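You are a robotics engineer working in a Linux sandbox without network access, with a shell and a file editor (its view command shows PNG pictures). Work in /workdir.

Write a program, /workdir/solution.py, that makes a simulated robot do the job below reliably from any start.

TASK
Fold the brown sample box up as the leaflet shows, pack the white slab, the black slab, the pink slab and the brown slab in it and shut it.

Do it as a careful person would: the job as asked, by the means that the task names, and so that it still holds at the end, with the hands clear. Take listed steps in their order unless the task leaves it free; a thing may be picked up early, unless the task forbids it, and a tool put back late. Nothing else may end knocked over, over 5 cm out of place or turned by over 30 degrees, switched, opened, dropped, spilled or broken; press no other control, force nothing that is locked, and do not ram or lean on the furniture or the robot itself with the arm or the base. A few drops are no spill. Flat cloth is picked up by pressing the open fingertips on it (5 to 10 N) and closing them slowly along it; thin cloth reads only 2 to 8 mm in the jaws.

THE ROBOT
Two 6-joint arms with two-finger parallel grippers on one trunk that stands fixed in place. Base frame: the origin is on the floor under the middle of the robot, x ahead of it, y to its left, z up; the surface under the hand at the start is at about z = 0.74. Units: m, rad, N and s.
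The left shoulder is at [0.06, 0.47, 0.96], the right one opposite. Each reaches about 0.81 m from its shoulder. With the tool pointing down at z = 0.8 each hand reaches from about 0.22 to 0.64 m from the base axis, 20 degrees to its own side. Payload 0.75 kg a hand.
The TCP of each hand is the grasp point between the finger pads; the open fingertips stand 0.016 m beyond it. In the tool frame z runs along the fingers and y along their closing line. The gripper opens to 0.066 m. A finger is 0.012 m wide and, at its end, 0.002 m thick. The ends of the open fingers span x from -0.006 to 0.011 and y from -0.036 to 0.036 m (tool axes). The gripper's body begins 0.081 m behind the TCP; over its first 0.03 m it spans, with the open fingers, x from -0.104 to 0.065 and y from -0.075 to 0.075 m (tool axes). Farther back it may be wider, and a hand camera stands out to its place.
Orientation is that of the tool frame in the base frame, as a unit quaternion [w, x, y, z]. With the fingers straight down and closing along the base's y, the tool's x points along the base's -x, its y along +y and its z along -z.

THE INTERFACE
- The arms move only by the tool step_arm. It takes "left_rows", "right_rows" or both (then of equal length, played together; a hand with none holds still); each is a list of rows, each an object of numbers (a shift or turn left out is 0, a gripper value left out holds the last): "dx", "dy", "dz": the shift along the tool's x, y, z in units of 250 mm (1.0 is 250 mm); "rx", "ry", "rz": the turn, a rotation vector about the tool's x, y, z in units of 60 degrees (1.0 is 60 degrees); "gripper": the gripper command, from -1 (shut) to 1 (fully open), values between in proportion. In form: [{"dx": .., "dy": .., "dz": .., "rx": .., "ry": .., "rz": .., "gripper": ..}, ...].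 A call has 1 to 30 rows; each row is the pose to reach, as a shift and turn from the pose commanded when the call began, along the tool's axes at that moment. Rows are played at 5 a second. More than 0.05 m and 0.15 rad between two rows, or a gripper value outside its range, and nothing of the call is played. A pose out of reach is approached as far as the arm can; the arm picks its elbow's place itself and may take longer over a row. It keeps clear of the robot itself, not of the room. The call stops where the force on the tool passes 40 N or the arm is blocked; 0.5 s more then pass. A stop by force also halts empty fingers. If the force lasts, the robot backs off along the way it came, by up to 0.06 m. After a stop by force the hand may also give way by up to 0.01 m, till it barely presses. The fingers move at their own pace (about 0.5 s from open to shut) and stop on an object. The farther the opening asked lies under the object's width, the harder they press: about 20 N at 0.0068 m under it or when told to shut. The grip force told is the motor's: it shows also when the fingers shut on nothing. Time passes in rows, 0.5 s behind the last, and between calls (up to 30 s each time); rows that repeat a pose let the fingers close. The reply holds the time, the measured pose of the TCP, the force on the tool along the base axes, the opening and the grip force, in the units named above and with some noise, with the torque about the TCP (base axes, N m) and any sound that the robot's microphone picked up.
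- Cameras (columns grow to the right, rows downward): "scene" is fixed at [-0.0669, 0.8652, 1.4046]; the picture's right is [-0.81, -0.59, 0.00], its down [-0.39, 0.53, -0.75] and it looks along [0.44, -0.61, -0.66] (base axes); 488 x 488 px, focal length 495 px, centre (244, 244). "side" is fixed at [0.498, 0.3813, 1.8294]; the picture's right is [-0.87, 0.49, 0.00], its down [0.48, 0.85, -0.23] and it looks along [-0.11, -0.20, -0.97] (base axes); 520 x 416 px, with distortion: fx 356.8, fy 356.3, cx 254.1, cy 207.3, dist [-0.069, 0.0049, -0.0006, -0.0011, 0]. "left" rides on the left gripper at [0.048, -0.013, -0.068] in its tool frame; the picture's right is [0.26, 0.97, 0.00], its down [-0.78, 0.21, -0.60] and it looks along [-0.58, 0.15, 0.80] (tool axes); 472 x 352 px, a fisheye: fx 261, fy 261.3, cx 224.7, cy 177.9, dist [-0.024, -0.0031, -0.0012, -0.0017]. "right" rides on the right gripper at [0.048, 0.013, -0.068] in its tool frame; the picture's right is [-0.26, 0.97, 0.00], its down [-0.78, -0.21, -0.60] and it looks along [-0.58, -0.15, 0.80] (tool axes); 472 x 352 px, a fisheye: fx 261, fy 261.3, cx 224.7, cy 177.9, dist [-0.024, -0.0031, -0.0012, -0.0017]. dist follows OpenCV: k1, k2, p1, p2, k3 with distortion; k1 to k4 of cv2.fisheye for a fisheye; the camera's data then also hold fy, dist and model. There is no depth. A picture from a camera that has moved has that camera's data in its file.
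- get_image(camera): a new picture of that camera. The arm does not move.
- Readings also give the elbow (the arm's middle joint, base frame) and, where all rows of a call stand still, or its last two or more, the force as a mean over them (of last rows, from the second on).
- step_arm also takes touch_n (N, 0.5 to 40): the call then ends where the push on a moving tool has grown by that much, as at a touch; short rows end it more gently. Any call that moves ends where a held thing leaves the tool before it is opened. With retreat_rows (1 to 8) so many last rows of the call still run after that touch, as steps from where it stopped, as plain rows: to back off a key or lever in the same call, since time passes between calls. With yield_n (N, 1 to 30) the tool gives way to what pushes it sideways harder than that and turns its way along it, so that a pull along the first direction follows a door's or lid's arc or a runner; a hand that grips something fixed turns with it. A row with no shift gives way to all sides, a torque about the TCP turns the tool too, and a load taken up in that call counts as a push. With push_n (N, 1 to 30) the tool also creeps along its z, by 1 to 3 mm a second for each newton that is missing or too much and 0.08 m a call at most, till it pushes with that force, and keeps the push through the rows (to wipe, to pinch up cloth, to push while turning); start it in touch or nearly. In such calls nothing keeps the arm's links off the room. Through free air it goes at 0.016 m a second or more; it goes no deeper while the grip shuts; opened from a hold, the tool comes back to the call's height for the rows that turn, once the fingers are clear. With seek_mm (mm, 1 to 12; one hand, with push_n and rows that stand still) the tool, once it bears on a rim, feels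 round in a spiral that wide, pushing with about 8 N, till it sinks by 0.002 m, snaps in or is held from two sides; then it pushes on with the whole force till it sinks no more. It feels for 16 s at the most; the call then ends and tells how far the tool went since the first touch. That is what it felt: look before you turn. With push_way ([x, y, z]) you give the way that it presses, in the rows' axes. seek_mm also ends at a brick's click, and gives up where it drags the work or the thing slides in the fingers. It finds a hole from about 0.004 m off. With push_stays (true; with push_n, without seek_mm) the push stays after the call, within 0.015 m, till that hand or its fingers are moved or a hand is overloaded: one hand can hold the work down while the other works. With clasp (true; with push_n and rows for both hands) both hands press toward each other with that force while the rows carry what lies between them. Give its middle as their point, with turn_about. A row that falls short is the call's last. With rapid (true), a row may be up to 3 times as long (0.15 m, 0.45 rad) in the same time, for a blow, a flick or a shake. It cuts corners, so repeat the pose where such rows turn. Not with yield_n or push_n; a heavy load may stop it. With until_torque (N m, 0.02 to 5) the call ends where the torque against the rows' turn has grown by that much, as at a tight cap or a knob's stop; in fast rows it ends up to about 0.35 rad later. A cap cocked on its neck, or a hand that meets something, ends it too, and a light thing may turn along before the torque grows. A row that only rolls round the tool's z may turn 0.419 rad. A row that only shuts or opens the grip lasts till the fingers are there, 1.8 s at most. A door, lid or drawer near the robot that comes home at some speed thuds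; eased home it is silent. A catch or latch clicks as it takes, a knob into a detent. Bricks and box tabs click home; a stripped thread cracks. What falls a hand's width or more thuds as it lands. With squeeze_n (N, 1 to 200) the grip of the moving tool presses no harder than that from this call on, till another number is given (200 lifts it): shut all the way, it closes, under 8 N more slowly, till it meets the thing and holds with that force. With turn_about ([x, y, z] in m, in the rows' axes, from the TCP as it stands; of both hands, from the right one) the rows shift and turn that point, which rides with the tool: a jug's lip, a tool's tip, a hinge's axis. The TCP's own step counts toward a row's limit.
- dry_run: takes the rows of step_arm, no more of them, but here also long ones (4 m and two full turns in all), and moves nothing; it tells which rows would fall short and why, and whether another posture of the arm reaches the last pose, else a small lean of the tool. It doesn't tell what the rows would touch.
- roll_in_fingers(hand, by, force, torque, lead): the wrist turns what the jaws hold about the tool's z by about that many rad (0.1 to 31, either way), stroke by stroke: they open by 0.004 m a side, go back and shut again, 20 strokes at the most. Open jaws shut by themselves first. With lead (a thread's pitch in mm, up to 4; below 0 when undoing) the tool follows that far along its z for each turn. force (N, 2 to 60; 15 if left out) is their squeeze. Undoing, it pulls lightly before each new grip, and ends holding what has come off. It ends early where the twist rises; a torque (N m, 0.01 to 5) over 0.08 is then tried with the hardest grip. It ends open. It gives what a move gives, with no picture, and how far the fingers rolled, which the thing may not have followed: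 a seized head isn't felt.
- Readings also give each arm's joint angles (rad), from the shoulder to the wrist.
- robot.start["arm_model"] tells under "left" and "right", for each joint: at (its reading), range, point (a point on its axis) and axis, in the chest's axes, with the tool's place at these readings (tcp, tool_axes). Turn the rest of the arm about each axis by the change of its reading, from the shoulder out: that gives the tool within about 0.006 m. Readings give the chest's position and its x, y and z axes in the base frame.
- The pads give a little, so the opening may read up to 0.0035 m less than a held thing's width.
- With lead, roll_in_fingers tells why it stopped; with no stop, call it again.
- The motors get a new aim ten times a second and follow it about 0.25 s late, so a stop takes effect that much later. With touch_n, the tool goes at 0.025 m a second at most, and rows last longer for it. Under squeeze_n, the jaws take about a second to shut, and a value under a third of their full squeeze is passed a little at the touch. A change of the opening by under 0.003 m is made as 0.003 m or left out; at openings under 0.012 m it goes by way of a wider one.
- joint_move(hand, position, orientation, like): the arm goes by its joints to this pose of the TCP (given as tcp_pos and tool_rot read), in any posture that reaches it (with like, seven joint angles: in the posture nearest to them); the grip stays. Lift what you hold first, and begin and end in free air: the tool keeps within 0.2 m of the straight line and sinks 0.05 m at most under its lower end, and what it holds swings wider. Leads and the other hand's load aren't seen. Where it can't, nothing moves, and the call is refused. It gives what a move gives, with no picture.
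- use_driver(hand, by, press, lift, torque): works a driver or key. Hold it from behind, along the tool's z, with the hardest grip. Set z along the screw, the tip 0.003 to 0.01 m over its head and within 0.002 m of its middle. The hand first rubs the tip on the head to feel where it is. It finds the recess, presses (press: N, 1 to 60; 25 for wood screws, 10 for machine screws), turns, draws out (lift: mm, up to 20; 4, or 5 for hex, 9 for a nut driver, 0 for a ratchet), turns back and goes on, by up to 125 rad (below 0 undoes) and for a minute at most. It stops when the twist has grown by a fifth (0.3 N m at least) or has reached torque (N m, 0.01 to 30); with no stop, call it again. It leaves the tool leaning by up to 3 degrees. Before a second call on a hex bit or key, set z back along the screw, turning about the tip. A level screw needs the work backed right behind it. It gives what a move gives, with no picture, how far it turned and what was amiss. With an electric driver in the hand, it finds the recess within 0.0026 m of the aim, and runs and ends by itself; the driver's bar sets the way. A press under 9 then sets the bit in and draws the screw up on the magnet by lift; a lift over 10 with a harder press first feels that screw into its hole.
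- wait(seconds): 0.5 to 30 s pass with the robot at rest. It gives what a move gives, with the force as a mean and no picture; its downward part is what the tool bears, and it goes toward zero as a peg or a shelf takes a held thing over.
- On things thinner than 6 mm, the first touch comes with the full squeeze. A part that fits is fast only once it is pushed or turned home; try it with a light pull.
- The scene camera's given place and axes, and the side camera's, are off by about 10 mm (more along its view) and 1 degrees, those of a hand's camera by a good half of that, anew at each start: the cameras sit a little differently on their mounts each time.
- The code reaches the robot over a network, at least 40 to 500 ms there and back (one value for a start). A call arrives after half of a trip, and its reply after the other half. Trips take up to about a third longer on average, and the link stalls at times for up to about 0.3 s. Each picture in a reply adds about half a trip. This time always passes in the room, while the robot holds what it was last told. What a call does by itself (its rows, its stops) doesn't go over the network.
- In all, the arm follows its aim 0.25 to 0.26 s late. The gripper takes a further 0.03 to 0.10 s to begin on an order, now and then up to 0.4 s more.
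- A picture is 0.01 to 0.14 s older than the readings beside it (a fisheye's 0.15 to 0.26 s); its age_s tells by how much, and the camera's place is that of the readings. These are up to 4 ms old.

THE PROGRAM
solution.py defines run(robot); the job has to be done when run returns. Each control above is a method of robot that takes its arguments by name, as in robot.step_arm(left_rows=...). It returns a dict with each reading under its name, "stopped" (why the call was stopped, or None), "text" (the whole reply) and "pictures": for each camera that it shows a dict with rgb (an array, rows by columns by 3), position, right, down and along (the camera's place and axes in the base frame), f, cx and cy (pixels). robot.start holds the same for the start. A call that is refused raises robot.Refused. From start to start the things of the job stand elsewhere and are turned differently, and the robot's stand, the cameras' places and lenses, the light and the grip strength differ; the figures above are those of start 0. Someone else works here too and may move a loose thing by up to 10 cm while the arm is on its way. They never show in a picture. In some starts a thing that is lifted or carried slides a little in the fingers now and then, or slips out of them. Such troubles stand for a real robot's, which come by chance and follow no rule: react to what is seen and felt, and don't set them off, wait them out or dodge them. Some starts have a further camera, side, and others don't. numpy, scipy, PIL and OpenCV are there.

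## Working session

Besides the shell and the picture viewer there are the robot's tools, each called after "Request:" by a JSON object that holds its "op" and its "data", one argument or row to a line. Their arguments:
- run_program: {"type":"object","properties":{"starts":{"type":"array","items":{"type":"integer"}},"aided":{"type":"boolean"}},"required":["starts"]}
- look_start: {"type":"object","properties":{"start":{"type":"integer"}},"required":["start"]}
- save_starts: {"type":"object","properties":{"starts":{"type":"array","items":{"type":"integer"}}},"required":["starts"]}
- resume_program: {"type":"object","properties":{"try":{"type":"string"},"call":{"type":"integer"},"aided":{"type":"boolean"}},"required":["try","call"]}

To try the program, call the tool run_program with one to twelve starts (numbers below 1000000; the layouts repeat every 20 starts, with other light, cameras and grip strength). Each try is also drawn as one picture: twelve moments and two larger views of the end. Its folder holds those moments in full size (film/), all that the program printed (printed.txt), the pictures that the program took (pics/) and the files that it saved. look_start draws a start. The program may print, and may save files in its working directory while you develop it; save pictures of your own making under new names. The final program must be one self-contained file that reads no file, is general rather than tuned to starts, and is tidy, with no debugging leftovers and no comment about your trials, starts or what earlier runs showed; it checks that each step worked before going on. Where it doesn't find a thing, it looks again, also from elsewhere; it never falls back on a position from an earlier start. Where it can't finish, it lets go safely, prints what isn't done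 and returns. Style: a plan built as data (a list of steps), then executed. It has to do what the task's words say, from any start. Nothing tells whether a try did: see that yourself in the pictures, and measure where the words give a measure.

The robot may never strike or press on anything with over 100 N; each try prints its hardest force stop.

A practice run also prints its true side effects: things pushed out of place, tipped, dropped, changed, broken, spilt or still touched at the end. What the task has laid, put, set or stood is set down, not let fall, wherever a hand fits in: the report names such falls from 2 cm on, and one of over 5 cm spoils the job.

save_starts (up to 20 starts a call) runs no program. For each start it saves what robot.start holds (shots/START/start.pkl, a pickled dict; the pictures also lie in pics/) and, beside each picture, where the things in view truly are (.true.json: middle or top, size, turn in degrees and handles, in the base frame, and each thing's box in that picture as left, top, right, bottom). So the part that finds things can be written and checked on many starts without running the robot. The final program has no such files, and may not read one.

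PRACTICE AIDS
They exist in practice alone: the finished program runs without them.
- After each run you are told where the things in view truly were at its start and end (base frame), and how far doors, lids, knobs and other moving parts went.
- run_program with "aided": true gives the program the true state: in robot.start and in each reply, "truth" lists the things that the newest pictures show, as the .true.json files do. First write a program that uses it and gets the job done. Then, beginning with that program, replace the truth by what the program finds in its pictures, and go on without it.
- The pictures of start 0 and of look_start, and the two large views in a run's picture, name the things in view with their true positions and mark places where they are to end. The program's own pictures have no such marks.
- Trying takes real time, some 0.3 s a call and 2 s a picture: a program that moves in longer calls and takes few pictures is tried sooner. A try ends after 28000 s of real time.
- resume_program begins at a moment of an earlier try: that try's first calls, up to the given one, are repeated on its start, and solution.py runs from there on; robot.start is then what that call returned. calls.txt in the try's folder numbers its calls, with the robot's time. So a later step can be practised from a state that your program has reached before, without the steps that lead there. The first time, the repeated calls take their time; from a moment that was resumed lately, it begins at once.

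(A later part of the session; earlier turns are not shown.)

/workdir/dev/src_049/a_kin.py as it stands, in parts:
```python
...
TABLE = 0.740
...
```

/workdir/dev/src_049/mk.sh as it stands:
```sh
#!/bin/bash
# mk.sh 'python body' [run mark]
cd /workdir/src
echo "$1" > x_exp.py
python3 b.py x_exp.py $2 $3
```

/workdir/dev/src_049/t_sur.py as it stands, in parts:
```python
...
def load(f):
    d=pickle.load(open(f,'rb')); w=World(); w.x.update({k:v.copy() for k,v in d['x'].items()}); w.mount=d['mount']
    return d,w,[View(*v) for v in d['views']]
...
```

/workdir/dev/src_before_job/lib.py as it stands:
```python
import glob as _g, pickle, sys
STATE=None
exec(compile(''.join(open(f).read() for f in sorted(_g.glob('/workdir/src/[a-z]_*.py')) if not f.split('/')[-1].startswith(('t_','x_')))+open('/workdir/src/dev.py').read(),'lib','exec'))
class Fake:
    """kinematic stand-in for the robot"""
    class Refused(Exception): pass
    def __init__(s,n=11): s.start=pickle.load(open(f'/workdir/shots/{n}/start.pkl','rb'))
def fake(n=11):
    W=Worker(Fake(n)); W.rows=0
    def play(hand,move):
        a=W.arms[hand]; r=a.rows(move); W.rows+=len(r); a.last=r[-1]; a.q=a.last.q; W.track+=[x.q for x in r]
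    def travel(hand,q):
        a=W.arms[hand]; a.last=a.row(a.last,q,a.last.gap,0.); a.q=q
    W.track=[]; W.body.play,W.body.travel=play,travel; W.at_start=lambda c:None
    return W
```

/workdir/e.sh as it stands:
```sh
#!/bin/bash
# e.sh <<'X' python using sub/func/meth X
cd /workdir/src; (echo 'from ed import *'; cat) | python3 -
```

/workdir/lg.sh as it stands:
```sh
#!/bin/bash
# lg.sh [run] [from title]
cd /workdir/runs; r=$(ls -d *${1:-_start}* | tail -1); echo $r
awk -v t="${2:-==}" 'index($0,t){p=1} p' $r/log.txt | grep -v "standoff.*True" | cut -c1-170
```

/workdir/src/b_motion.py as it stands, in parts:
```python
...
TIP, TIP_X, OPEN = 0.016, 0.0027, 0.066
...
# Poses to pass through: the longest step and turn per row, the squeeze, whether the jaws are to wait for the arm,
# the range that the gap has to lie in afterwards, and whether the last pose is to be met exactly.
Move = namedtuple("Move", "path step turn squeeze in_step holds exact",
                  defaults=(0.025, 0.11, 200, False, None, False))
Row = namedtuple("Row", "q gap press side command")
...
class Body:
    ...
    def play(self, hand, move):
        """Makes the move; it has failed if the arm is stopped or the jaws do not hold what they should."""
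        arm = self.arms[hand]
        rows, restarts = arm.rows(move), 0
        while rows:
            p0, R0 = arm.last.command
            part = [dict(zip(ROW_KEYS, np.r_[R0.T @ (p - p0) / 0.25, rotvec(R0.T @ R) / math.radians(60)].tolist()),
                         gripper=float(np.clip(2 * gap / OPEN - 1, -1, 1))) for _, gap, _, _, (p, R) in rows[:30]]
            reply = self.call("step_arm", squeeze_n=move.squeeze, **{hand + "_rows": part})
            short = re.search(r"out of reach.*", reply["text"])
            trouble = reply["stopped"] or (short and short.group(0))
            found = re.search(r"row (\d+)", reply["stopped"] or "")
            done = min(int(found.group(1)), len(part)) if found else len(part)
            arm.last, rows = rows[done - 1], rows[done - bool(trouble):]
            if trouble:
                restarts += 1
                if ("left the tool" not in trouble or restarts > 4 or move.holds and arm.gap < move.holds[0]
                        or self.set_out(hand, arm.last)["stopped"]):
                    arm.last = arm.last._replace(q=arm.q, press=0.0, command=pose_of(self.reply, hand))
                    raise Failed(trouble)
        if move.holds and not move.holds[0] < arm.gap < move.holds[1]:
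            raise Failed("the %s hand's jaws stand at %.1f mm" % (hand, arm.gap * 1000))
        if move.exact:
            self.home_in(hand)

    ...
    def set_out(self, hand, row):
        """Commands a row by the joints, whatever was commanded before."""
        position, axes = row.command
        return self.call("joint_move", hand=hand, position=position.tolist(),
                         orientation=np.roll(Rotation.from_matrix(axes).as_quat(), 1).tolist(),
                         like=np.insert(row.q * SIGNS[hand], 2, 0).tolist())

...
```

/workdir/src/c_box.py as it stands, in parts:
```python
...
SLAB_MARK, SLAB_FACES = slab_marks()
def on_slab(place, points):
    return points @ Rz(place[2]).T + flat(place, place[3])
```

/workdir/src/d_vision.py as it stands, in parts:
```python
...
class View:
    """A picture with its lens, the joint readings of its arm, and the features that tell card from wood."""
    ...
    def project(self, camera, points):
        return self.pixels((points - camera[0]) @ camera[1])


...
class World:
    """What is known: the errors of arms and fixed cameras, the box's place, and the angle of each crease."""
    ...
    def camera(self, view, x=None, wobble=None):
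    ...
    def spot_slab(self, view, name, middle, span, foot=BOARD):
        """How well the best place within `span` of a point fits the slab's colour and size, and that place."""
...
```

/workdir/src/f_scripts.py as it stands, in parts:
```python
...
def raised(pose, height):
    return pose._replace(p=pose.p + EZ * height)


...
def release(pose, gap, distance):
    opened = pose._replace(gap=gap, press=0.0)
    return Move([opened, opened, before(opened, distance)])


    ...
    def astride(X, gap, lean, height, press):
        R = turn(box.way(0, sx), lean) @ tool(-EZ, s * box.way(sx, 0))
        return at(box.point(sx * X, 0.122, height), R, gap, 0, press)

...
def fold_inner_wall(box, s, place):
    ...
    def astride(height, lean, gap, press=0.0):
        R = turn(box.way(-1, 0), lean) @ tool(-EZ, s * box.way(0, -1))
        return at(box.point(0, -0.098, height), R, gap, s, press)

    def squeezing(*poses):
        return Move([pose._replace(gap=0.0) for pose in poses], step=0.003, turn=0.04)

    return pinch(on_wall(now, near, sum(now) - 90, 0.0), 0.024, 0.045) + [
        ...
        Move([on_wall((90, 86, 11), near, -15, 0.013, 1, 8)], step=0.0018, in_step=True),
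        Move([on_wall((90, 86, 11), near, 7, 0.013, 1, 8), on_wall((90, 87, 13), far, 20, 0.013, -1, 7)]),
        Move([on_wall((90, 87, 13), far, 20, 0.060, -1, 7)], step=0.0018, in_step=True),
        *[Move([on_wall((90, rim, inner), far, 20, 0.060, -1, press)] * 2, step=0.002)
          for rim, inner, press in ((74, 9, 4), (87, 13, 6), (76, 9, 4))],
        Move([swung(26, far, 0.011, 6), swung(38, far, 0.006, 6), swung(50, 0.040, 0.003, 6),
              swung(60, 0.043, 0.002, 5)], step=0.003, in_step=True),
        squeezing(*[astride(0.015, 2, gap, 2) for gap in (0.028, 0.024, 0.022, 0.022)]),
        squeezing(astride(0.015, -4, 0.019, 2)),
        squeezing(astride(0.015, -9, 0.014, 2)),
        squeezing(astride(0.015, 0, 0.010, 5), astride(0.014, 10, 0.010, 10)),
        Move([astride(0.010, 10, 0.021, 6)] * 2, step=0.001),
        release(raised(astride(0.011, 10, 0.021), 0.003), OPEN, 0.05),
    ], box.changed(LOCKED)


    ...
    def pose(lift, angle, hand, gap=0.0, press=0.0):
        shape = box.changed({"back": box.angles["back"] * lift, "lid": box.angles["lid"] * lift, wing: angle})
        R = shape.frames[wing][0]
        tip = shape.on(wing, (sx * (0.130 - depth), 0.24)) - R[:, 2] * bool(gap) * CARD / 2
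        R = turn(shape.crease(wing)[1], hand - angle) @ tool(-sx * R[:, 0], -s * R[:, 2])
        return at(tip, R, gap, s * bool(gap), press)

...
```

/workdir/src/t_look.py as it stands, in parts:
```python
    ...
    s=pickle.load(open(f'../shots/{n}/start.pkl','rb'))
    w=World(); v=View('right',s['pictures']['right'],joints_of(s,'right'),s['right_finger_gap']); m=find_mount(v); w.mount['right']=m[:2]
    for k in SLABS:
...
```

Request:
{"op": "resume_program", "data": {
  "try": "070_start0",
  "call": 369,
  "aided": true
}}

```text
start 0: the program ran to its end; ended at 707 s after 35 calls; force stops 0; side effects: none; picture: runs/071_start0/film.png
truly, at the start (base frame, m): brown sample box middle [0.43, 0.306, 0.741], turned 2.0 degrees; white slab middle [0.488, -0.065, 0.759], turned -152.0 degrees; brown sample box inside top [0.43, 0.307, 0.743], turned 2.0 degrees; black slab middle [0.407, -0.104, 0.759], turned -157.0 degrees; pink slab middle [0.534, -0.159, 0.759], turned -155.0 degrees; brown slab middle [0.453, -0.198, 0.759], turned -150.0 degrees; brown sample box left front ear middle [0.317, 0.18, 0.741], turned to -0.0 degrees (shut 90.0, open 0.0); sample job board middle [0.47, -0.131, 0.744], turned -154.0 degrees; brown sample box wall top middle [0.435, 0.155, 0.741], turned to -0.0 degrees (shut 90.0, open 0.0); brown sample box front wall middle [0.434, 0.184, 0.741], turned to -0.0 degrees (shut 90.0, open 0.0); brown sample box inner wall middle [0.435, 0.126, 0.741], turned to 0.0 degrees (shut 90.0, open 0.0); brown sample box left side middle [0.313, 0.302, 0.741], turned to 0.0 degrees (shut 90.0, open 0.0); brown sample box right front ear middle [0.551, 0.187, 0.741], turned to -0.0 degrees (shut 90.0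, open 0.0); brown sample box left back ear middle [0.309, 0.424, 0.741], turned to 0.0 degrees (shut 90.0, open 0.0); brown sample box right side middle [0.547, 0.31, 0.741], turned to 0.0 degrees (shut 90.0, open 0.0); brown sample box back wall middle [0.426, 0.428, 0.741], turned to -0.0 degrees (shut 90.0, open 0.0)
truly, at the end (base frame, m): brown sample box middle [0.356, 0.363, 0.742], turned -1.0 degrees; white slab middle [0.488, -0.065, 0.759], turned -152.0 degrees; brown sample box inside top [0.356, 0.365, 0.743], turned -1.0 degrees; black slab middle [0.407, -0.104, 0.759], turned -157.0 degrees; pink slab middle [0.534, -0.159, 0.759], turned -155.0 degrees; brown slab middle [0.453, -0.198, 0.759], turned -150.0 degrees; brown sample box inner wall middle [0.354, 0.258, 0.799], turned to 65.1 degrees (shut 90.0, open 0.0); brown sample box right front ear middle [0.421, 0.264, 0.771], turned to 81.1 degrees (shut 90.0, open 0.0); brown sample box wall top middle [0.354, 0.235, 0.785], turned to 38.4 degrees (shut 90.0, open 0.0); brown sample box front wall middle [0.354, 0.251, 0.762], turned to 51.9 degrees (shut 90.0, open 0.0); brown sample box right side middle [0.452, 0.361, 0.767], turned to 80.4 degrees (shut 90.0, open 0.0); brown sample box left front ear middle [0.285, 0.267, 0.773], turned to 81.5 degrees (shut 90.0, open 0.0); brown sample box left side middle [0.258, 0.365, 0.766], turned to 75.9 degrees (shut 90.0, open 0.0); brown sample box right back ear middle [0.426, 0.459, 0.771], turned to 80.9 degrees (shut 90.0, open 0.0); brown sample box left back ear middle [0.288, 0.46, 0.773], turned to 85.6 degrees (shut 90.0, open 0.0); box leaflet middle [0.717, 0.309, 0.873], turned -97.0 degrees
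truly, parts that move: brown sample box left front ear turns from 90 (shut) to 0 (open) degrees: -0 at the start, -1.4 to 158.6 on the way, 81.5 at the end; brown sample box wall top turns from 90 (shut) to 0 (open) degrees: -0 at the start, -0 to 70.1 on the way, 38.4 at the end; brown sample box front wall turns from 90 (shut) to 0 (open) degrees: -0 at the start, -0 to 96.2 on the way, 51.9 at the end; brown sample box inner wall turns from 90 (shut) to 0 (open) degrees: 0 at the start, 0 to 112.7 on the way, 65.1 at the end; brown sample box left side turns from 90 (shut) to 0 (open) degrees: 0 at the start, 0 to 88.8 on the way, 75.9 at the end; brown sample box right front ear turns from 90 (shut) to 0 (open) degrees: -0 at the start, -2.6 to 157.9 on the way, 81.1 at the end; brown sample box left back ear turns from 90 (shut) to 0 (open) degrees: 0 at the start, -1.8 to 159.3 on the way, 85.6 at the end; brown sample box right side turns from 90 (shut) to 0 (open) degrees: 0 at the start, 0 to 124.2 on the way, 80.4 at the end
STOPPED could not fold the inner wall down
404 calls 101 s
```

```bash
cd /workdir; ./lg.sh 071_start0 | head -60
```

```text
071_start0
== fold the inner wall down (mark 369, 0 s)
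  . e[-1  2 -2] F[ 7 -6 -5] g24.1 | box 358,350 y-2 
  . e[-1  1 -2] F[ 7 -9  1] g2.0/19 | box 358,352 y-2 
  . e[-4  0  0] F[-9 -1  8] g2.3/20 | box 354,346 y-2 FE-=110 FE+=107 F=93 R=50 I=16 
  . e[-4  1  0] F[-6  1 12] g16.6/5 | box 355,348 y-2 S-=79 S+=81 R=56 
  . e[-3 -3  4] F[-14   8  24] g35.4 | box 355,348 y-2 S-=85 S+=85 R=62 I=30 
  . e[-1  0  3] F[-13  10  22] g10.7 | box 356,353 y-2 R=65 
  . e[0 2 3] F[ 2  0 20] g11.6 | box 356,353 y-2 R=57 I=43 
  . e[-1  3  0] F[0 1 0] g59.8 | box 356,355 y-2 S-=89 S+=88 
  . e[-3  4 -4] F[ 2 -1 -4] g60.1 | box 355,355 y-2 S-=84 FE-=98 FE+=89 F=88 I=35 
  . e[-3  4 -5] F[ 6 -1  8] g59.9 | box 356,355 y-2 S-=88 FE+=94 R=64 I=45 
  . e[-4  4 -6] F[-3  1 -6] g60.1 | box 355,355 y-2 S-=84 S+=85 FE-=92 FE+=91 R=60 I=37 
  . e[-4  4 -5] F[-3  3  6] g34.1 | box 355,352 y-2 S-=87 FE-=89 R=70 I=80 
  . e[-3  3 -3] F[-3  2  2] g8.6/17 | box 355,359 y-1 S+=88 I=110 
  . e[-3  4 -4] F[-9  7  2] g8.5/17 | box 355,359 y-1 t3 
  . e[-2  3 -3] F[-8  8  3] g8.5/17 | box 355,356 y-1 t8 
  . e[-2  3 -3] F[10 -9  4] g10.4/20 | box 356,354 y-1 
  . e[-4  1 -4] F[ 3 -6 13] g19.4 | box 355,358 y-2 R=63 I=113 
  . e[-2  0 -4] F[ 0 -1 -8] g65.7 | box 356,363 y-1 S-=76 S+=80 FE-=82 FE+=81 F=52 R=38 I=65 
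  survey#2 q0.88 F52 R65 I44 d[0 1 0] R+27 I-21 | box 356,363 y-1 
end | box 356,363 y-1 
```

```bash
cd /workdir
./e.sh <<'E'
sub('b_motion.py','''# the range that the gap has to lie in afterwards, and whether the last pose is to be met exactly.
Move = namedtuple("Move", "path step turn squeeze in_step holds exact",
                  defaults=(0.025, 0.11, 200, False, None, False))''','''# the range that the gap has to lie in afterwards, whether the last pose is to be met exactly, and a test of the
# body that makes the move needless.
Move = namedtuple("Move", "path step turn squeeze in_step holds exact unless",
                  defaults=(0.025, 0.11, 200, False, None, False, None))''')
sub('b_motion.py','''        arm = self.arms[hand]
        rows, restarts = arm.rows(move), 0
''','''        if move.unless and move.unless(self):
            return
        arm = self.arms[hand]
        rows, restarts = arm.rows(move), 0
''')
sub('f_scripts.py','''    def squeezing(*poses):
        return Move([pose._replace(gap=0.0) for pose in poses], step=0.003, turn=0.04)
''','''    def squeezing(*poses, unless=None):
        return Move([pose._replace(gap=0.0) for pose in poses], step=0.003, turn=0.04, unless=unless)

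    def together(body):
        return body.arms["left"].gap < 0.0125

    def clicked(body):
        return body.clicks > 0
''')
sub('f_scripts.py','''        squeezing(astride(0.015, -4, 0.019, 2)),
        squeezing(astride(0.015, -9, 0.014, 2)),
        squeezing(astride(0.015, 0, 0.010, 5), astride(0.014, 10, 0.010, 10)),
        Move([astride(0.010, 10, 0.021, 6)] * 2, step=0.001),
        release(raised(astride(0.011, 10, 0.021), 0.003), OPEN, 0.05),
''','''        *[squeezing(astride(0.015, lean, 0.016, 2), unless=together) for lean in (-4, -9, 6, -9, 6, -9)],
        squeezing(astride(0.015, 0, 0.010, 5), astride(0.014, 10, 0.010, 10)),
        squeezing(astride(0.012, 15, 0.010, 11), unless=clicked),
        squeezing(astride(0.010, 20, 0.010, 12), unless=clicked),
        Move([astride(0.008, 15, 0.024, 6)] * 2, step=0.001),
        release(raised(astride(0.009, 15, 0.024), 0.003), OPEN, 0.05),
''')
E
cd src; ./mk.sh "UNTIL='click the tabs in'; FROM='lock'; TRIES=1" 070_start0 369
```

```text
070_start0 call 369
```

Request:
{"op": "resume_program", "data": {
  "try": "070_start0",
  "call": 369,
  "aided": true
}}

```text
start 0: the program ran to its end; ended at 775 s after 83 calls; force stops 0; side effects: none; picture: runs/072_start0/film.png
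truly, at the start (base frame, m): brown sample box middle [0.43, 0.306, 0.741], turned 2.0 degrees; white slab middle [0.488, -0.065, 0.759], turned -152.0 degrees; brown sample box inside top [0.43, 0.307, 0.743], turned 2.0 degrees; black slab middle [0.407, -0.104, 0.759], turned -157.0 degrees; pink slab middle [0.534, -0.159, 0.759], turned -155.0 degrees; brown slab middle [0.453, -0.198, 0.759], turned -150.0 degrees; brown sample box left front ear middle [0.317, 0.18, 0.741], turned to -0.0 degrees (shut 90.0, open 0.0); sample job board middle [0.47, -0.131, 0.744], turned -154.0 degrees; brown sample box wall top middle [0.435, 0.155, 0.741], turned to -0.0 degrees (shut 90.0, open 0.0); brown sample box front wall middle [0.434, 0.184, 0.741], turned to -0.0 degrees (shut 90.0, open 0.0); brown sample box inner wall middle [0.435, 0.126, 0.741], turned to 0.0 degrees (shut 90.0, open 0.0); brown sample box left side middle [0.313, 0.302, 0.741], turned to 0.0 degrees (shut 90.0, open 0.0); brown sample box right front ear middle [0.551, 0.187, 0.741], turned to -0.0 degrees (shut 90.0, open 0.0); brown sample box left back ear middle [0.309, 0.424, 0.741], turned to 0.0 degrees (shut 90.0, open 0.0); brown sample box right side middle [0.547, 0.31, 0.741], turned to 0.0 degrees (shut 90.0, open 0.0); brown sample box back wall middle [0.426, 0.428, 0.741], turned to -0.0 degrees (shut 90.0, open 0.0)
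truly, at the end (base frame, m): brown sample box middle [0.364, 0.354, 0.742], turned -2.0 degrees; white slab middle [0.488, -0.065, 0.759], turned -152.0 degrees; brown sample box inside top [0.364, 0.356, 0.743], turned -2.0 degrees; black slab middle [0.407, -0.104, 0.759], turned -157.0 degrees; pink slab middle [0.534, -0.159, 0.759], turned -155.0 degrees; brown slab middle [0.453, -0.198, 0.759], turned -150.0 degrees; brown sample box wall top middle [0.361, 0.26, 0.793], turned to 88.9 degrees (shut 90.0, open 0.0); brown sample box front wall middle [0.36, 0.257, 0.767], turned to 89.4 degrees (shut 90.0, open 0.0); brown sample box inner wall middle [0.361, 0.264, 0.768], turned to 90.3 degrees (shut 90.0, open 0.0); brown sample box right side middle [0.455, 0.351, 0.767], turned to 89.2 degrees (shut 90.0, open 0.0); brown sample box left side middle [0.272, 0.357, 0.767], turned to 89.2 degrees (shut 90.0, open 0.0); brown sample box right back ear middle [0.43, 0.449, 0.767], turned to 81.0 degrees (shut 90.0, open 0.0); brown sample box left back ear middle [0.303, 0.451, 0.767], turned to 85.8 degrees (shut 90.0, open 0.0); box leaflet middle [0.717, 0.309, 0.873], turned -97.0 degrees; brown sample box back wall middle [0.368, 0.476, 0.741], turned to -0.0 degrees (shut 90.0, open 0.0); sample job board middle [0.47, -0.131, 0.744], turned -154.0 degrees
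truly, parts that move: brown sample box left front ear turns from 90 (shut) to 0 (open) degrees: -0 at the start, -0 to 111.9 on the way, 89.6 at the end; brown sample box wall top turns from 90 (shut) to 0 (open) degrees: -0 at the start, -0 to 96.3 on the way, 88.9 at the end; brown sample box front wall turns from 90 (shut) to 0 (open) degrees: -0 at the start, -0 to 93.2 on the way, 89.4 at the end; brown sample box inner wall turns from 90 (shut) to 0 (open) degrees: 0 at the start, 0 to 107.9 on the way, 90.3 at the end; brown sample box left side turns from 90 (shut) to 0 (open) degrees: 0 at the start, 0 to 90 on the way, 89.2 at the end; brown sample box right front ear turns from 90 (shut) to 0 (open) degrees: -0 at the start, -0 to 108.1 on the way, 89.6 at the end; brown sample box left back ear turns from 90 (shut) to 0 (open) degrees: 0 at the start, 0 to 86 on the way, 85.8 at the end; brown sample box right side turns from 90 (shut) to 0 (open) degrees: 0 at the start, 0 to 90 on the way, 89.2 at the end
DONE 452 calls 174 s
```

```bash
cd /workdir; ./lg.sh 072_start0 | head -60
```

```text
072_start0
== fold the inner wall down (mark 369, 0 s)
  . e[ 0  0 -1] F[ 4 -5 -4] g24.1 | box 358,350 y-2 
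  . e[ 0  0 -1] F[ 7 -7 -1] g2.0/19 | box 358,350 y-2 
  . e[-4 -1  0] F[-9 -1  7] g2.3/20 | box 355,345 y-3 FE-=110 FE+=107 F=93 R=50 I=16 
  . e[-3  0  0] F[-5  0 11] g16.6/4 | box 356,346 y-3 S-=79 S+=80 R=55 
  . e[-2 -4  3] F[-12   5  22] g34.5 | box 356,346 y-3 S-=86 S+=86 R=65 I=28 
  . e[-1  0  2] F[-11   8  21] g11.4 | box 357,350 y-3 
  . e[-1  1  1] F[ 1 -2 16] g12.3 | box 357,350 y-3 I=38 
  . e[-2  3 -1] F[-4  2 -2] g59.7 | box 356,352 y-3 S-=89 FE+=90 F=90 
  . e[-4  3 -4] F[-2  1 -8] g59.8 | box 355,352 y-3 S-=84 FE-=96 R=62 I=31 
  . e[-3  3 -4] F[4 1 8] g59.8 | box 355,352 y-3 S-=87 FE+=94 R=68 I=39 
  . e[-3  3 -4] F[-3  0 -7] g59.8 | box 354,352 y-3 FE-=93 FE+=91 R=64 I=32 
  . e[-6  4 -4] F[-8  6  7] g32.5 | box 353,351 y-3 S-=90 S+=90 R=96 I=54 
  . e[-3  4 -2] F[-5  6  7] g23.7/19 | box 355,352 y-2 FE-=90 I=64 
  . e[-2  2 -3] F[-8  7  2] g12.9/17 | box 355,353 y-2 R=71 I=102 
  . e[-3  2 -3] F[-9  9  1] g10.8/13 | box 355,354 y-2 t4 I=107 
  . e[-3  2 -3] F[-9  9  1] g10.8/13 | box 355,354 y-2 t4 
  . e[-3  2 -3] F[-9  9  1] g10.8/13 | box 355,354 y-2 t4 
  . e[-3  2 -3] F[-9  9  1] g10.8/13 | box 355,354 y-2 t4 
  . e[-3  2 -3] F[-9  9  1] g10.8/13 | box 355,354 y-2 t4 
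  . e[-2  1 -1] F[ 9 -5  5] g10.7/12 | box 356,352 y-2 
  . e[-2  0  1] F[ 4 -5 17] g14.6/20 | box 356,352 y-2 
  . e[-1 -1  2] F[-2 -3 27] g18.5/19 | box 356,352 y-2 R=75 
  . e[-1 -4  1] F[-9 -1 14] g22.2 | box 356,357 y-2 I=103 
  . e[-3  2 -4] F[ 6 -2 -7] g65.8 | box 360,376 y-2 
  survey#2 q0.68 F102 R56 I75 d[  0 -23   0] F+12 R-20 I-28 BE+-4 BE--11 | box 360,376 y-2 
  find#3 [-2.2  4.5 -0.8] | box 360,376 y-2 
  survey#4 q0.88 F88 R43 I121 d[0 0 0] R-33 I+18 | box 360,376 y-2 
== click the tabs in (mark 418, 121 s)
  . e[0 0 0] F[ 4 -1  7] g25.5 | box 360,376 y-2 
  . e[ 0  0 -2] F[ 4 -2  8] g2.1/19 | box 361,376 y-2 
  . e[ 0  2 -1] F[-7  5  2] g2.1/19 | box 364,354 y-2 
  . e[-2  1 -2] F[-1  2 -9] g20.2 | box 364,354 y-2 
  survey#6 q0.93  d[0 1 0]  | box 364,354 y-2 
  . e[1 0 1] F[ 3 -2  4] g66.0 | box 364,354 y-2 
  . e[1 0 0] F[ 6 -2 17] g65.4 | box 364,354 y-2 R=81 I=98 heard: click, click
  . e[ 0  1 -1] F[10 -4 27] g64.6 | box 364,354 y-2 R=89 I=90 
  . e[-1  2 -1] F[-3  2 -8] g66.0 | box 364,354 y-2 
  survey#8 q0.87 F90 d[0 1 0]  | box 364,354 y-2 
end | box 364,354 y-2 
```

```bash
cd /workdir; ./e.sh <<'E'
sub('f_scripts.py','''
    def clicked(body):
        return body.clicks > 0
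''','')
sub('f_scripts.py','''        squeezing(astride(0.015, 0, 0.010, 5), astride(0.014, 10, 0.010, 10)),
        squeezing(astride(0.012, 15, 0.010, 11), unless=clicked),
        squeezing(astride(0.010, 20, 0.010, 12), unless=clicked),
        Move([astride(0.008, 15, 0.024, 6)] * 2, step=0.001),
        release(raised(astride(0.009, 15, 0.024), 0.003), OPEN, 0.05),
''','''        squeezing(astride(0.015, 0, 0.010, 5), astride(0.014, 10, 0.010, 10), astride(0.012, 18, 0.010, 12)),
        Move([astride(0.011, 15, 0.025, 6)] * 2, step=0.001),
        Move([astride(0.022, 9, 0.032)], step=0.004, in_step=True),
        release(astride(0.024, 9, 0.032), OPEN, 0.05),
''')
E
./lg.sh 070_start13 "find the slabs" | head -70; ./lg.sh 070_start18 "fetch the black" | head -60
```

```text
070_start13
== find the slabs (mark 621, 1459 s)
   white est [ 458.3 -251.8   36.4  748.9] true [ 453. -253.  759.] y37 t0
   black est [ 538.5 -199.9   31.3  748.7] true [ 527. -202.  759.] y32 t0
   pink est [ 397.9 -164.1   33.5  749.3] true [ 393. -166.  759.] y34 t0
   brown est [ 474.5 -111.5   38.4  749.1] true [ 468. -115.  759.] y39 t0
== fetch the white slab (mark 641, 1487 s)
  survey#60 q0.90  d[0 1 0] L+5 W++4 | box 380,247 y1 
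  see#61 right white est [ 457.3 -253.6   36.2  753. ] true [ 453. -253.  759.] y37 t0 | box 380,247 y1 
  STOP@661 stopped in row 6 (right hand): the held thing left the tool; the commanded pose is now the measured one
  seek#62 white est [ 433.4 -181.9  121.6  740.4] true [ 417. -191.  779.] y29 t0 | box 380,247 y1 
  FAILED stopped in row 6 (right hand): the held thing left the tool; the commanded pose is now the measured one
== fetch the white slab (mark 671, 1526 s)
  survey#63 q0.90  d[0 1 0] L+6 W++6 | box 380,247 y1 
  see#64 right white est [ 434.3 -212.5  118.6  729.4] true [ 417. -191.  779.] y29 t0 | box 380,247 y1 
  see#65 right white est [ 434.6 -201.6  118.7  732.2] true [ 417. -191.  779.] y29 t0 | box 380,247 y1 
  STOP@691 stopped in row 9 (right hand): the force on the tool passed its limit at 43 N (the readings are from after the
  seek#66 white est [ 471.2 -195.1  117.4  724.8] true [ 423. -186.  779.] y29 t0 | box 380,247 y1 
end | box 380,247 y1 
070_start18
== fetch the black slab (mark 703, 1439 s)
  survey#71 q0.91  d[ 0  2 -1] W-+7 | box 371,243 y0 
  see#72 right black est [ 560.2 -238.6  122.2  747.4] true [ 555. -241.  759.] y-58 t0 | box 371,243 y0 
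  see#73 right black est [286.8  71.8 180.4 739.2] true [287.  66. 750.] y0 t0 | box 371,243 y0 
== pack the black slab (mark 727, 1471 s)
  survey#74 q0.91  d[0 1 0] W-+8 | box 371,243 y0 
  see#75 left black est [170.7  76.7 258.8 739.3] true [321.  -6. 750.] y3 t0 | box 371,243 y0 
  seek#76 black est [240.1  -4.9   0.1 738.6] true [321.  -6. 750.] y3 t0 | box 371,243 y0 
  FAILED the left hand has no room to work there
== fetch the black slab (mark 749, 1493 s)
  survey#77 q0.92  d[ 1  1 -1] W-+7 | box 371,243 y0 
  see#78 right black est [321.8  -5.1   2.7 738.8] true [321.  -6. 750.] y3 t0 | box 371,243 y0 
  see#79 right black est [319.3  -5.3   3.  741.8] true [321.  -6. 750.] y3 t0 | box 371,243 y0 
  see#80 right black est [208.7 130.1  -0.4 742.3] true [289.  73. 750.] y0 t0 | box 371,243 y0 
== pack the black slab (mark 775, 1525 s)
  survey#81 q0.91  d[ 0  1 -1] W-+8 | box 371,243 y0 
  FAILED the left hand has no room to work there
== pack the black slab (mark 786, 1538 s)
  survey#82 q0.89  d[0 2 0] W-+8 | box 371,243 y0 
  FAILED the left hand has no room to work there
== pack the black slab (mark 797, 1550 s)
  survey#83 q0.91  d[0 1 0] W-+8 | box 371,243 y0 
  FAILED the left hand has no room to work there
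end | box 371,243 y0 
```

View /workdir/runs/070_start13/film.png

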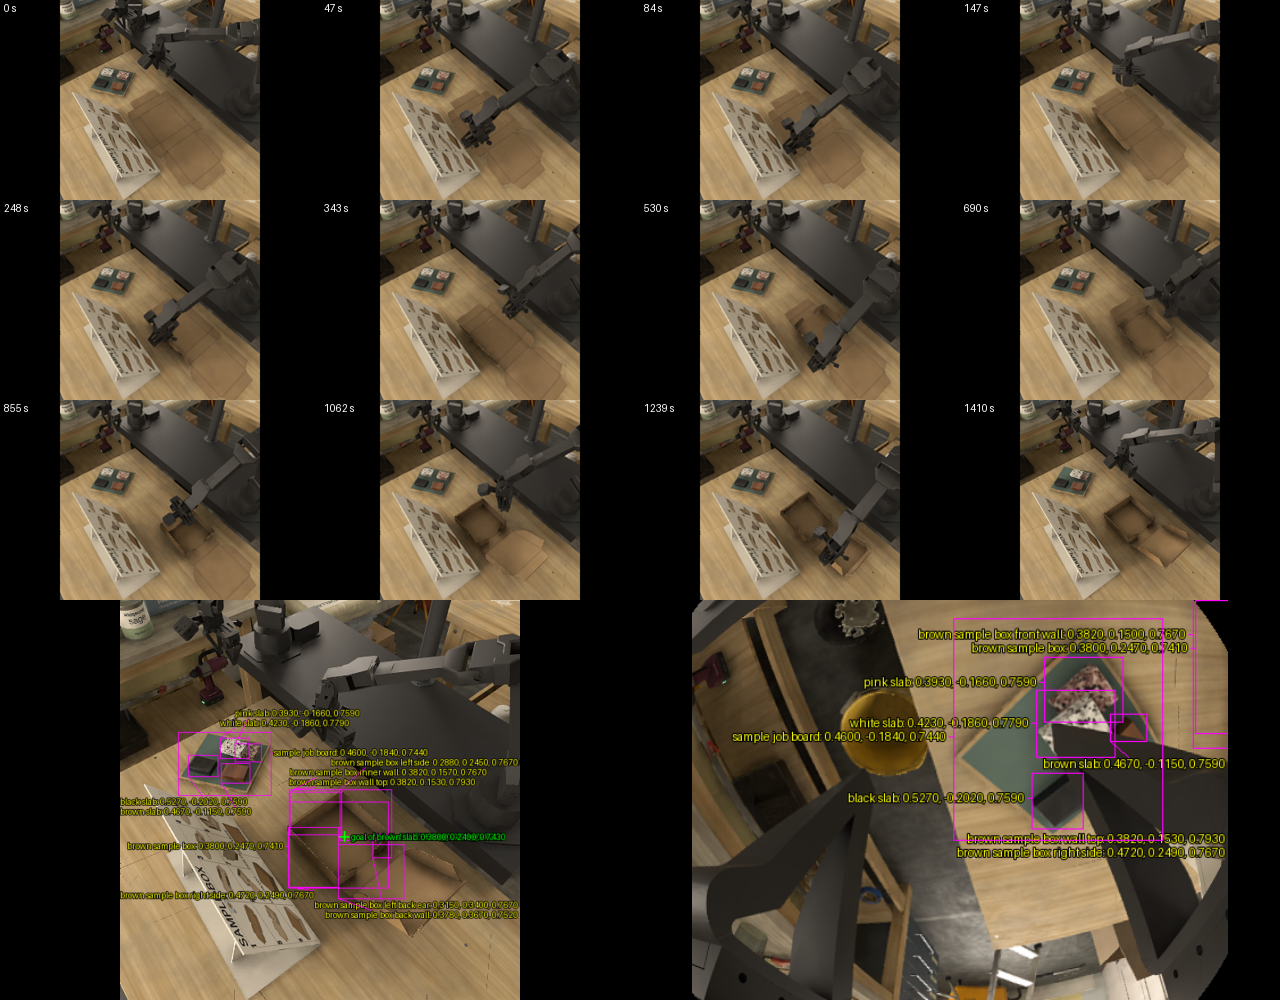

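```bash
cd /workdir; cat src/t_see2.py src/lib.py; ls runs/070_start13 | tr '\n' ' ' | cut -c1-300; ls runs/070_start13/pics | tail -24 | tr '\n' ' '; python3 - <<'E'
import json,glob
for n in range(20):
    T={}
    for f in glob.glob(f'/workdir/shots/{n}/pics/*.true.json')+glob.glob(f'/workdir/shots/{n}/*.true.json'):
        d=json.load(open(f)); d=d if isinstance(d,list) else d.get('things',d)
        for t in d: T[t['name']]=t
    print(n,[(k[:5],[round(x*1000) for x in (t.get('centre') or t.get('middle'))[:2]],round(t.get('yaw',0))) for k,t in T.items() if 'slab' in k or 'board' in k], [k for k in T if 'slab' not in k and 'box' not in k and 'board' not in k])
E
```

```text
from lib import *
import glob
np.set_printoptions(precision=3)
for f in sorted(glob.glob('/workdir/runs/063_start7/views_*.pkl')):
    d=pickle.load(open(f,'rb'))
    if d['tag'] not in('see','seek'): continue
    W=World(); W.x.update(d['x']); W.mount=d['mount']; n=d['name']; old=d.get('old',W.x[n])
    for v in [View(*v) for v in d['views']]:
        s,p=W.spot_slab(v,n,old,.12,old[3]); t=d['truth'][n+' slab']['centre']
        print(f[-7:-4],d['tag'],n,'%.2f'%s,((p[:2]-t[:2])*1000).round(), ' others',['%s %.2f'%(m,W.spot_slab(v,m,old,.02,old[3])[0]) for m in SLABS if m!=n])
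import glob as _g, pickle, sys
STATE=None; OFFLINE=True
exec(compile(''.join(open(f).read() for f in sorted(_g.glob('/workdir/src/[a-z]_*.py')) if not f.split('/')[-1].startswith(('t_','x_')))+open('/workdir/src/dev.py').read(),'lib','exec'))
class Fake:
    """kinematic stand-in for the robot"""
    class Refused(Exception): pass
    def __init__(s,n=11): s.start=pickle.load(open(f'/workdir/shots/{n}/start.pkl','rb'))
def fake(n=11):
    W=Job(Fake(n)); W.rows=0
    def play(hand,move):
        a=W.arms[hand]; r=a.rows(move); W.rows+=len(r); a.last=r[-1]; a.q=a.last.q; W.track+=[x.q for x in r]
    def travel(hand,q):
        a=W.arms[hand]; a.last=a.row(a.last,q,a.last.gap,0.); a.q=q
    W.track=[]; W.body.play,W.body.travel=play,travel; W.at_start=lambda c:None
    return W
calls.txt film film.png joints.pkl log.txt mark_112.pkl mark_131.pkl mark_148.pkl mark_171.pkl mark_193.pkl mark_21.pkl mark_215.pkl mark_234.pkl mark_256.pkl mark_291.pkl mark_333.pkl mark_355.pkl mark_374.pkl mark_396.pkl mark_427.pkl mark_44.pkl mark_443.pkl mark_466.pkl mark_482.pkl mark_501.pkl
735_left.json 735_left.png 738_left.json 738_left.png 741_left.json 741_left.png 746_right.json 746_right.png 749_right.json 749_right.png 758_right.json 758_right.png 761_right.json 761_right.png 766_right.json 766_right.png 769_right.json 769_right.png 774_left.json 774_left.png 777_left.json 777_left.png 778_scene.json 778_scene.png 0 [('white', [488, -65], -152), ('black', [407, -104], -157), ('pink ', [534, -159], -155), ('brown', [453, -198], -150), ('sampl', [470, -131], -154)] []
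1 [('white', [346, -196], 1), ('black', [436, -198], -4), ('pink ', [348, -91], -2), ('brown', [438, -93], 3), ('sampl', [392, -145], -1)] []
2 [('white', [495, -43], -133), ('black', [431, -106], -138), ('pink ', [569, -117], -136), ('brown', [506, -180], -131), ('sampl', [500, -111], -135)] []
3 [('white', [481, -88], -40), ('black', [548, -148], -45), ('pink ', [551, -9], -43), ('brown', [618, -69], -38)] ['sage tin lid', 'sage paint tin']
4 [('white', [420, -112], 173), ('black', [331, -98], 168), ('pink ', [404, -216], 170), ('brown', [315, -202], 175), ('sampl', [368, -157], 171)] []
5 [('white', [469, -196], 67), ('black', [507, -115], 62), ('pink ', [374, -152], 64), ('brown', [412, -70], 69), ('sampl', [441, -134], 65)] []
6 [('white', [341, -235], 2), ('black', [431, -235], -3), ('pink ', [341, -130], -1), ('brown', [431, -130], 4), ('sampl', [386, -183], 0)] []
7 [('white', [497, -215], 113), ('black', [465, -132], 108), ('pink ', [399, -253], 110), ('brown', [367, -170], 115)] []
8 [('white', [510, -96], 80), ('black', [529, -8], 75), ('pink ', [408, -74], 77), ('brown', [427, 14], 82), ('sampl', [469, -41], 78)] []
9 [('white', [610, -147], 122), ('black', [565, -69], 117), ('pink ', [519, -200], 119), ('brown', [474, -122], 124), ('sampl', [543, -134], 120)] []
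10 [('white', [507, -178], 114), ('black', [473, -94], 109), ('pink ', [409, -217], 111), ('brown', [376, -134], 116), ('sampl', [442, -156], 112)] []
11 [('white', [456, -212], 10), ('black', [545, -199], 5), ('pink ', [441, -108], 7), ('brown', [530, -95], 12), ('sampl', [493, -154], 8)] []
12 [('white', [387, -22], -113), ('black', [349, -104], -118), ('pink ', [482, -67], -116), ('brown', [444, -149], -111), ('sampl', [415, -85], -115)] []
13 [('white', [453, -253], 37), ('black', [527, -202], 32), ('pink ', [393, -166], 34), ('brown', [468, -115], 39), ('sampl', [461, -184], 35)] []
14 [('white', [476, -190], -114), ('black', [436, -271], -119), ('pink ', [570, -236], -117), ('brown', [531, -317], -112), ('sampl', [503, -254], -116)] []
15 [('white', [448, -189], -6), ('black', [537, -202], -11), ('pink ', [463, -85], -9), ('brown', [552, -98], -4), ('sampl', [500, -144], -8)] []
16 [('white', [435, -237], 48), ('black', [497, -172], 43), ('pink ', [359, -164], 45), ('brown', [421, -99], 50), ('sampl', [428, -168], 46)] []
17 [('white', [554, -205], 72), ('black', [584, -121], 67), ('pink ', [455, -170], 69), ('brown', [485, -85], 74), ('sampl', [520, -145], 70)] []
18 [('white', [503, -168], -53), ('black', [555, -241], -58), ('pink ', [589, -107], -56), ('brown', [641, -181], -51), ('sampl', [572, -174], -55)] []
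19 [('white', [495, -228], 134), ('black', [436, -160], 129), ('pink ', [417, -297], 131), ('brown', [357, -230], 136), ('sampl', [427, -228], 132)] []
```

```bash
cd /workdir/src; cat > t_sl2.py <<'E'
from lib import *
import sys
tiles=[]
for run,ns in [('070_start18',(73,75,76,80)),('070_start13',(62,64))]:
  for n in ns:
    d=pickle.load(open(f'/workdir/runs/{run}/views_{n:03d}.pkl','rb'))
    W=World(); W.x.update(d['x']); W.mount=d['mount']; name=d['name']; t=d['truth'][name+' slab']
    for v in [View(*v) for v in d['views']]:
        im=v.lens['rgb'].copy(); tp=np.r_[t['centre'][:2],math.radians(t['yaw']),t['centre'][2]-.01]
        for pl,c in((W.x[name],(255,0,0)),(tp,(0,255,0))):
            for u in v.project(W.camera(v),on_slab(pl,SLAB_MARK)): cv2.circle(im,tuple(u.astype(int)),1,c,-1)
        print(run,n,'%.2f'%W.spot_slab(v,name,tp,.02,tp[3])[0],'%.2f'%W.spot_slab(v,name,W.x[name],.02,W.x[name][3])[0])
        tiles.append(im)
tiles+= [tiles[0]*0]*(-len(tiles)%3)
cv2.imwrite('/workdir/pics/tmp.png',np.vstack([np.hstack(tiles[i:i+3]) for i in range(0,len(tiles),3)])[...,::-1])
E
python3 t_sl2.py
```

```text
070_start18 73 0.40 0.40
070_start18 75 0.00 0.28
070_start18 76 0.43 0.17
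070_start18 76 0.37 0.50
070_start18 80 0.29 0.31
070_start13 62 0.82 0.65
070_start13 62 0.77 0.70
070_start13 64 0.87 0.71
```

View /workdir/pics/tmp.png

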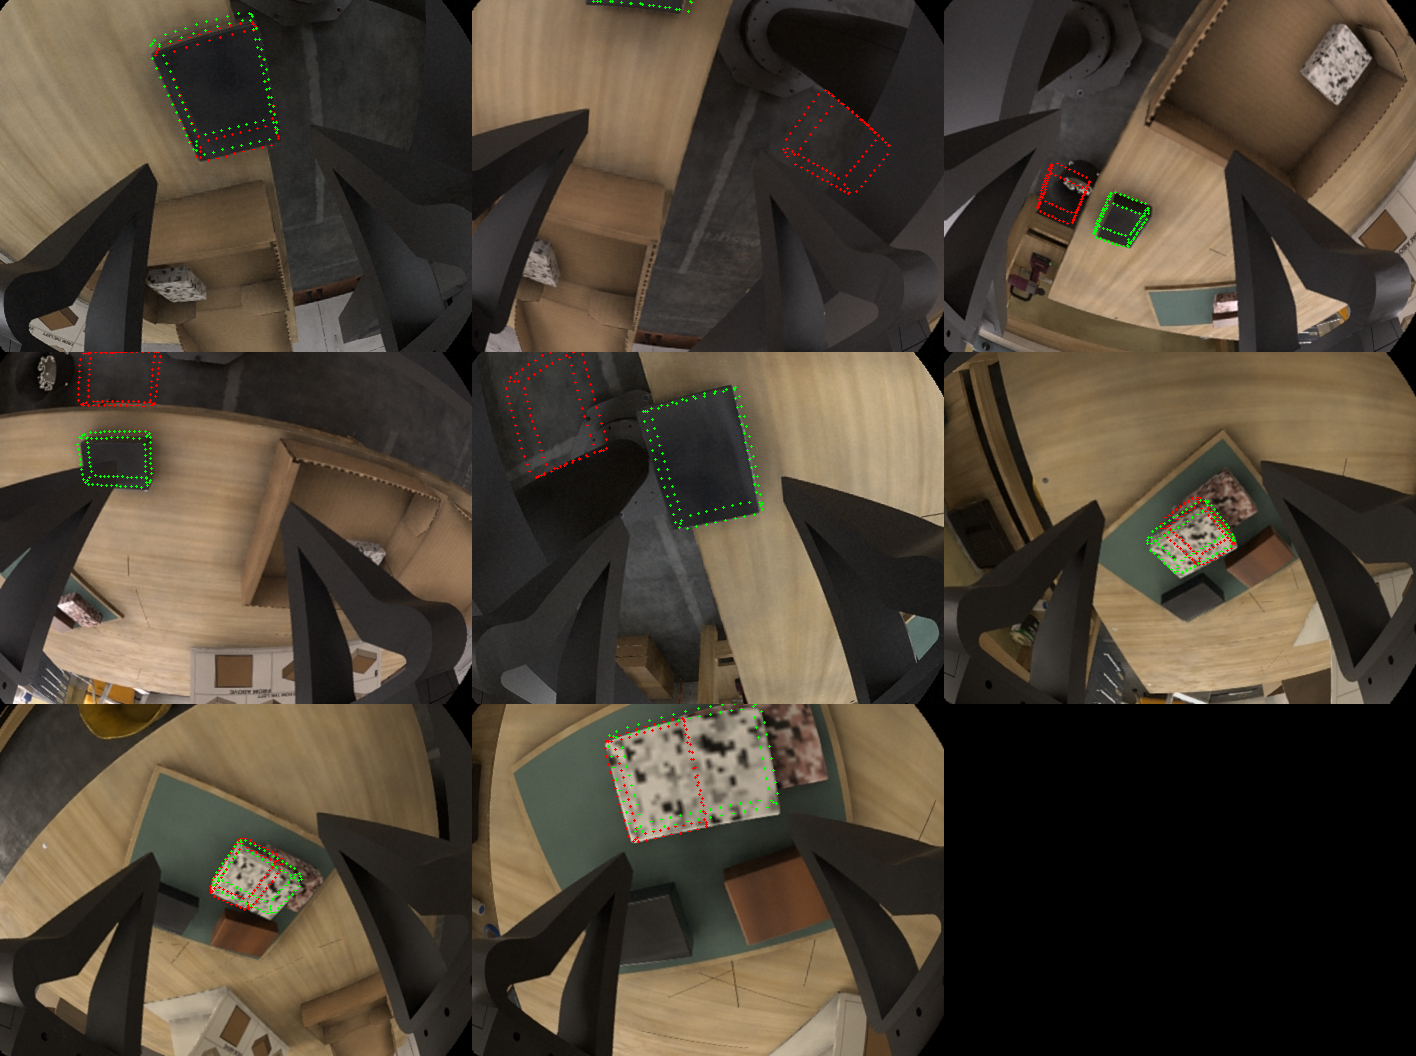

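```bash
cd /workdir/src; cat > t_edge.py <<'E'
from lib import *
import json,glob
tiles=[]
for n in range(20):
    st=pickle.load(open(f'/workdir/shots/{n}/start.pkl','rb')); v=View('scene',st['pictures']['scene'])
    xs=np.arange(.15,.75,.003); ys=np.arange(-.45,.7,.003)
    g=np.dstack(np.meshgrid(xs,ys,[TABLE])).astype(float); uv=v.project(v.told,g).astype(np.float32)
    im=cv2.remap(v.lens['rgb'],uv[...,0],uv[...,1],cv2.INTER_LINEAR)
    for x in (.25,.30): im[::6,int((x-.15)/.003)]=(255,0,0)
    P=lambda p:(int((p[0]-.15)/.003),int((p[1]+.45)/.003))
    cv2.rectangle(im,P((.29,.04)),P((.34,.11)),(0,255,0),1)
    cv2.putText(im,str(n),(3,20),0,.6,(255,255,0),2); tiles.append(im[:, :150])
cv2.imwrite('/workdir/pics/tmp.png',np.vstack([np.hstack(tiles[i:i+10]) for i in range(0,20,10)])[...,::-1])
d=json.load(open(glob.glob('/workdir/shots/0/**/*scene*.true.json',recursive=True)[0])); d=d if isinstance(d,list) else d.get('things',d)
print([t for t in d if 'board' in t['name']])
E
python3 t_edge.py
```

```text
[{'name': 'sample job board', 'centre': [0.47, -0.131, 0.744], 'size': [0.2, 0.22, 0.009], 'yaw': -154.0, 'tilt': 0, 'foot_top_z': [0.74, 0.749], 'box': [255, 120, 340, 173]}]
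```

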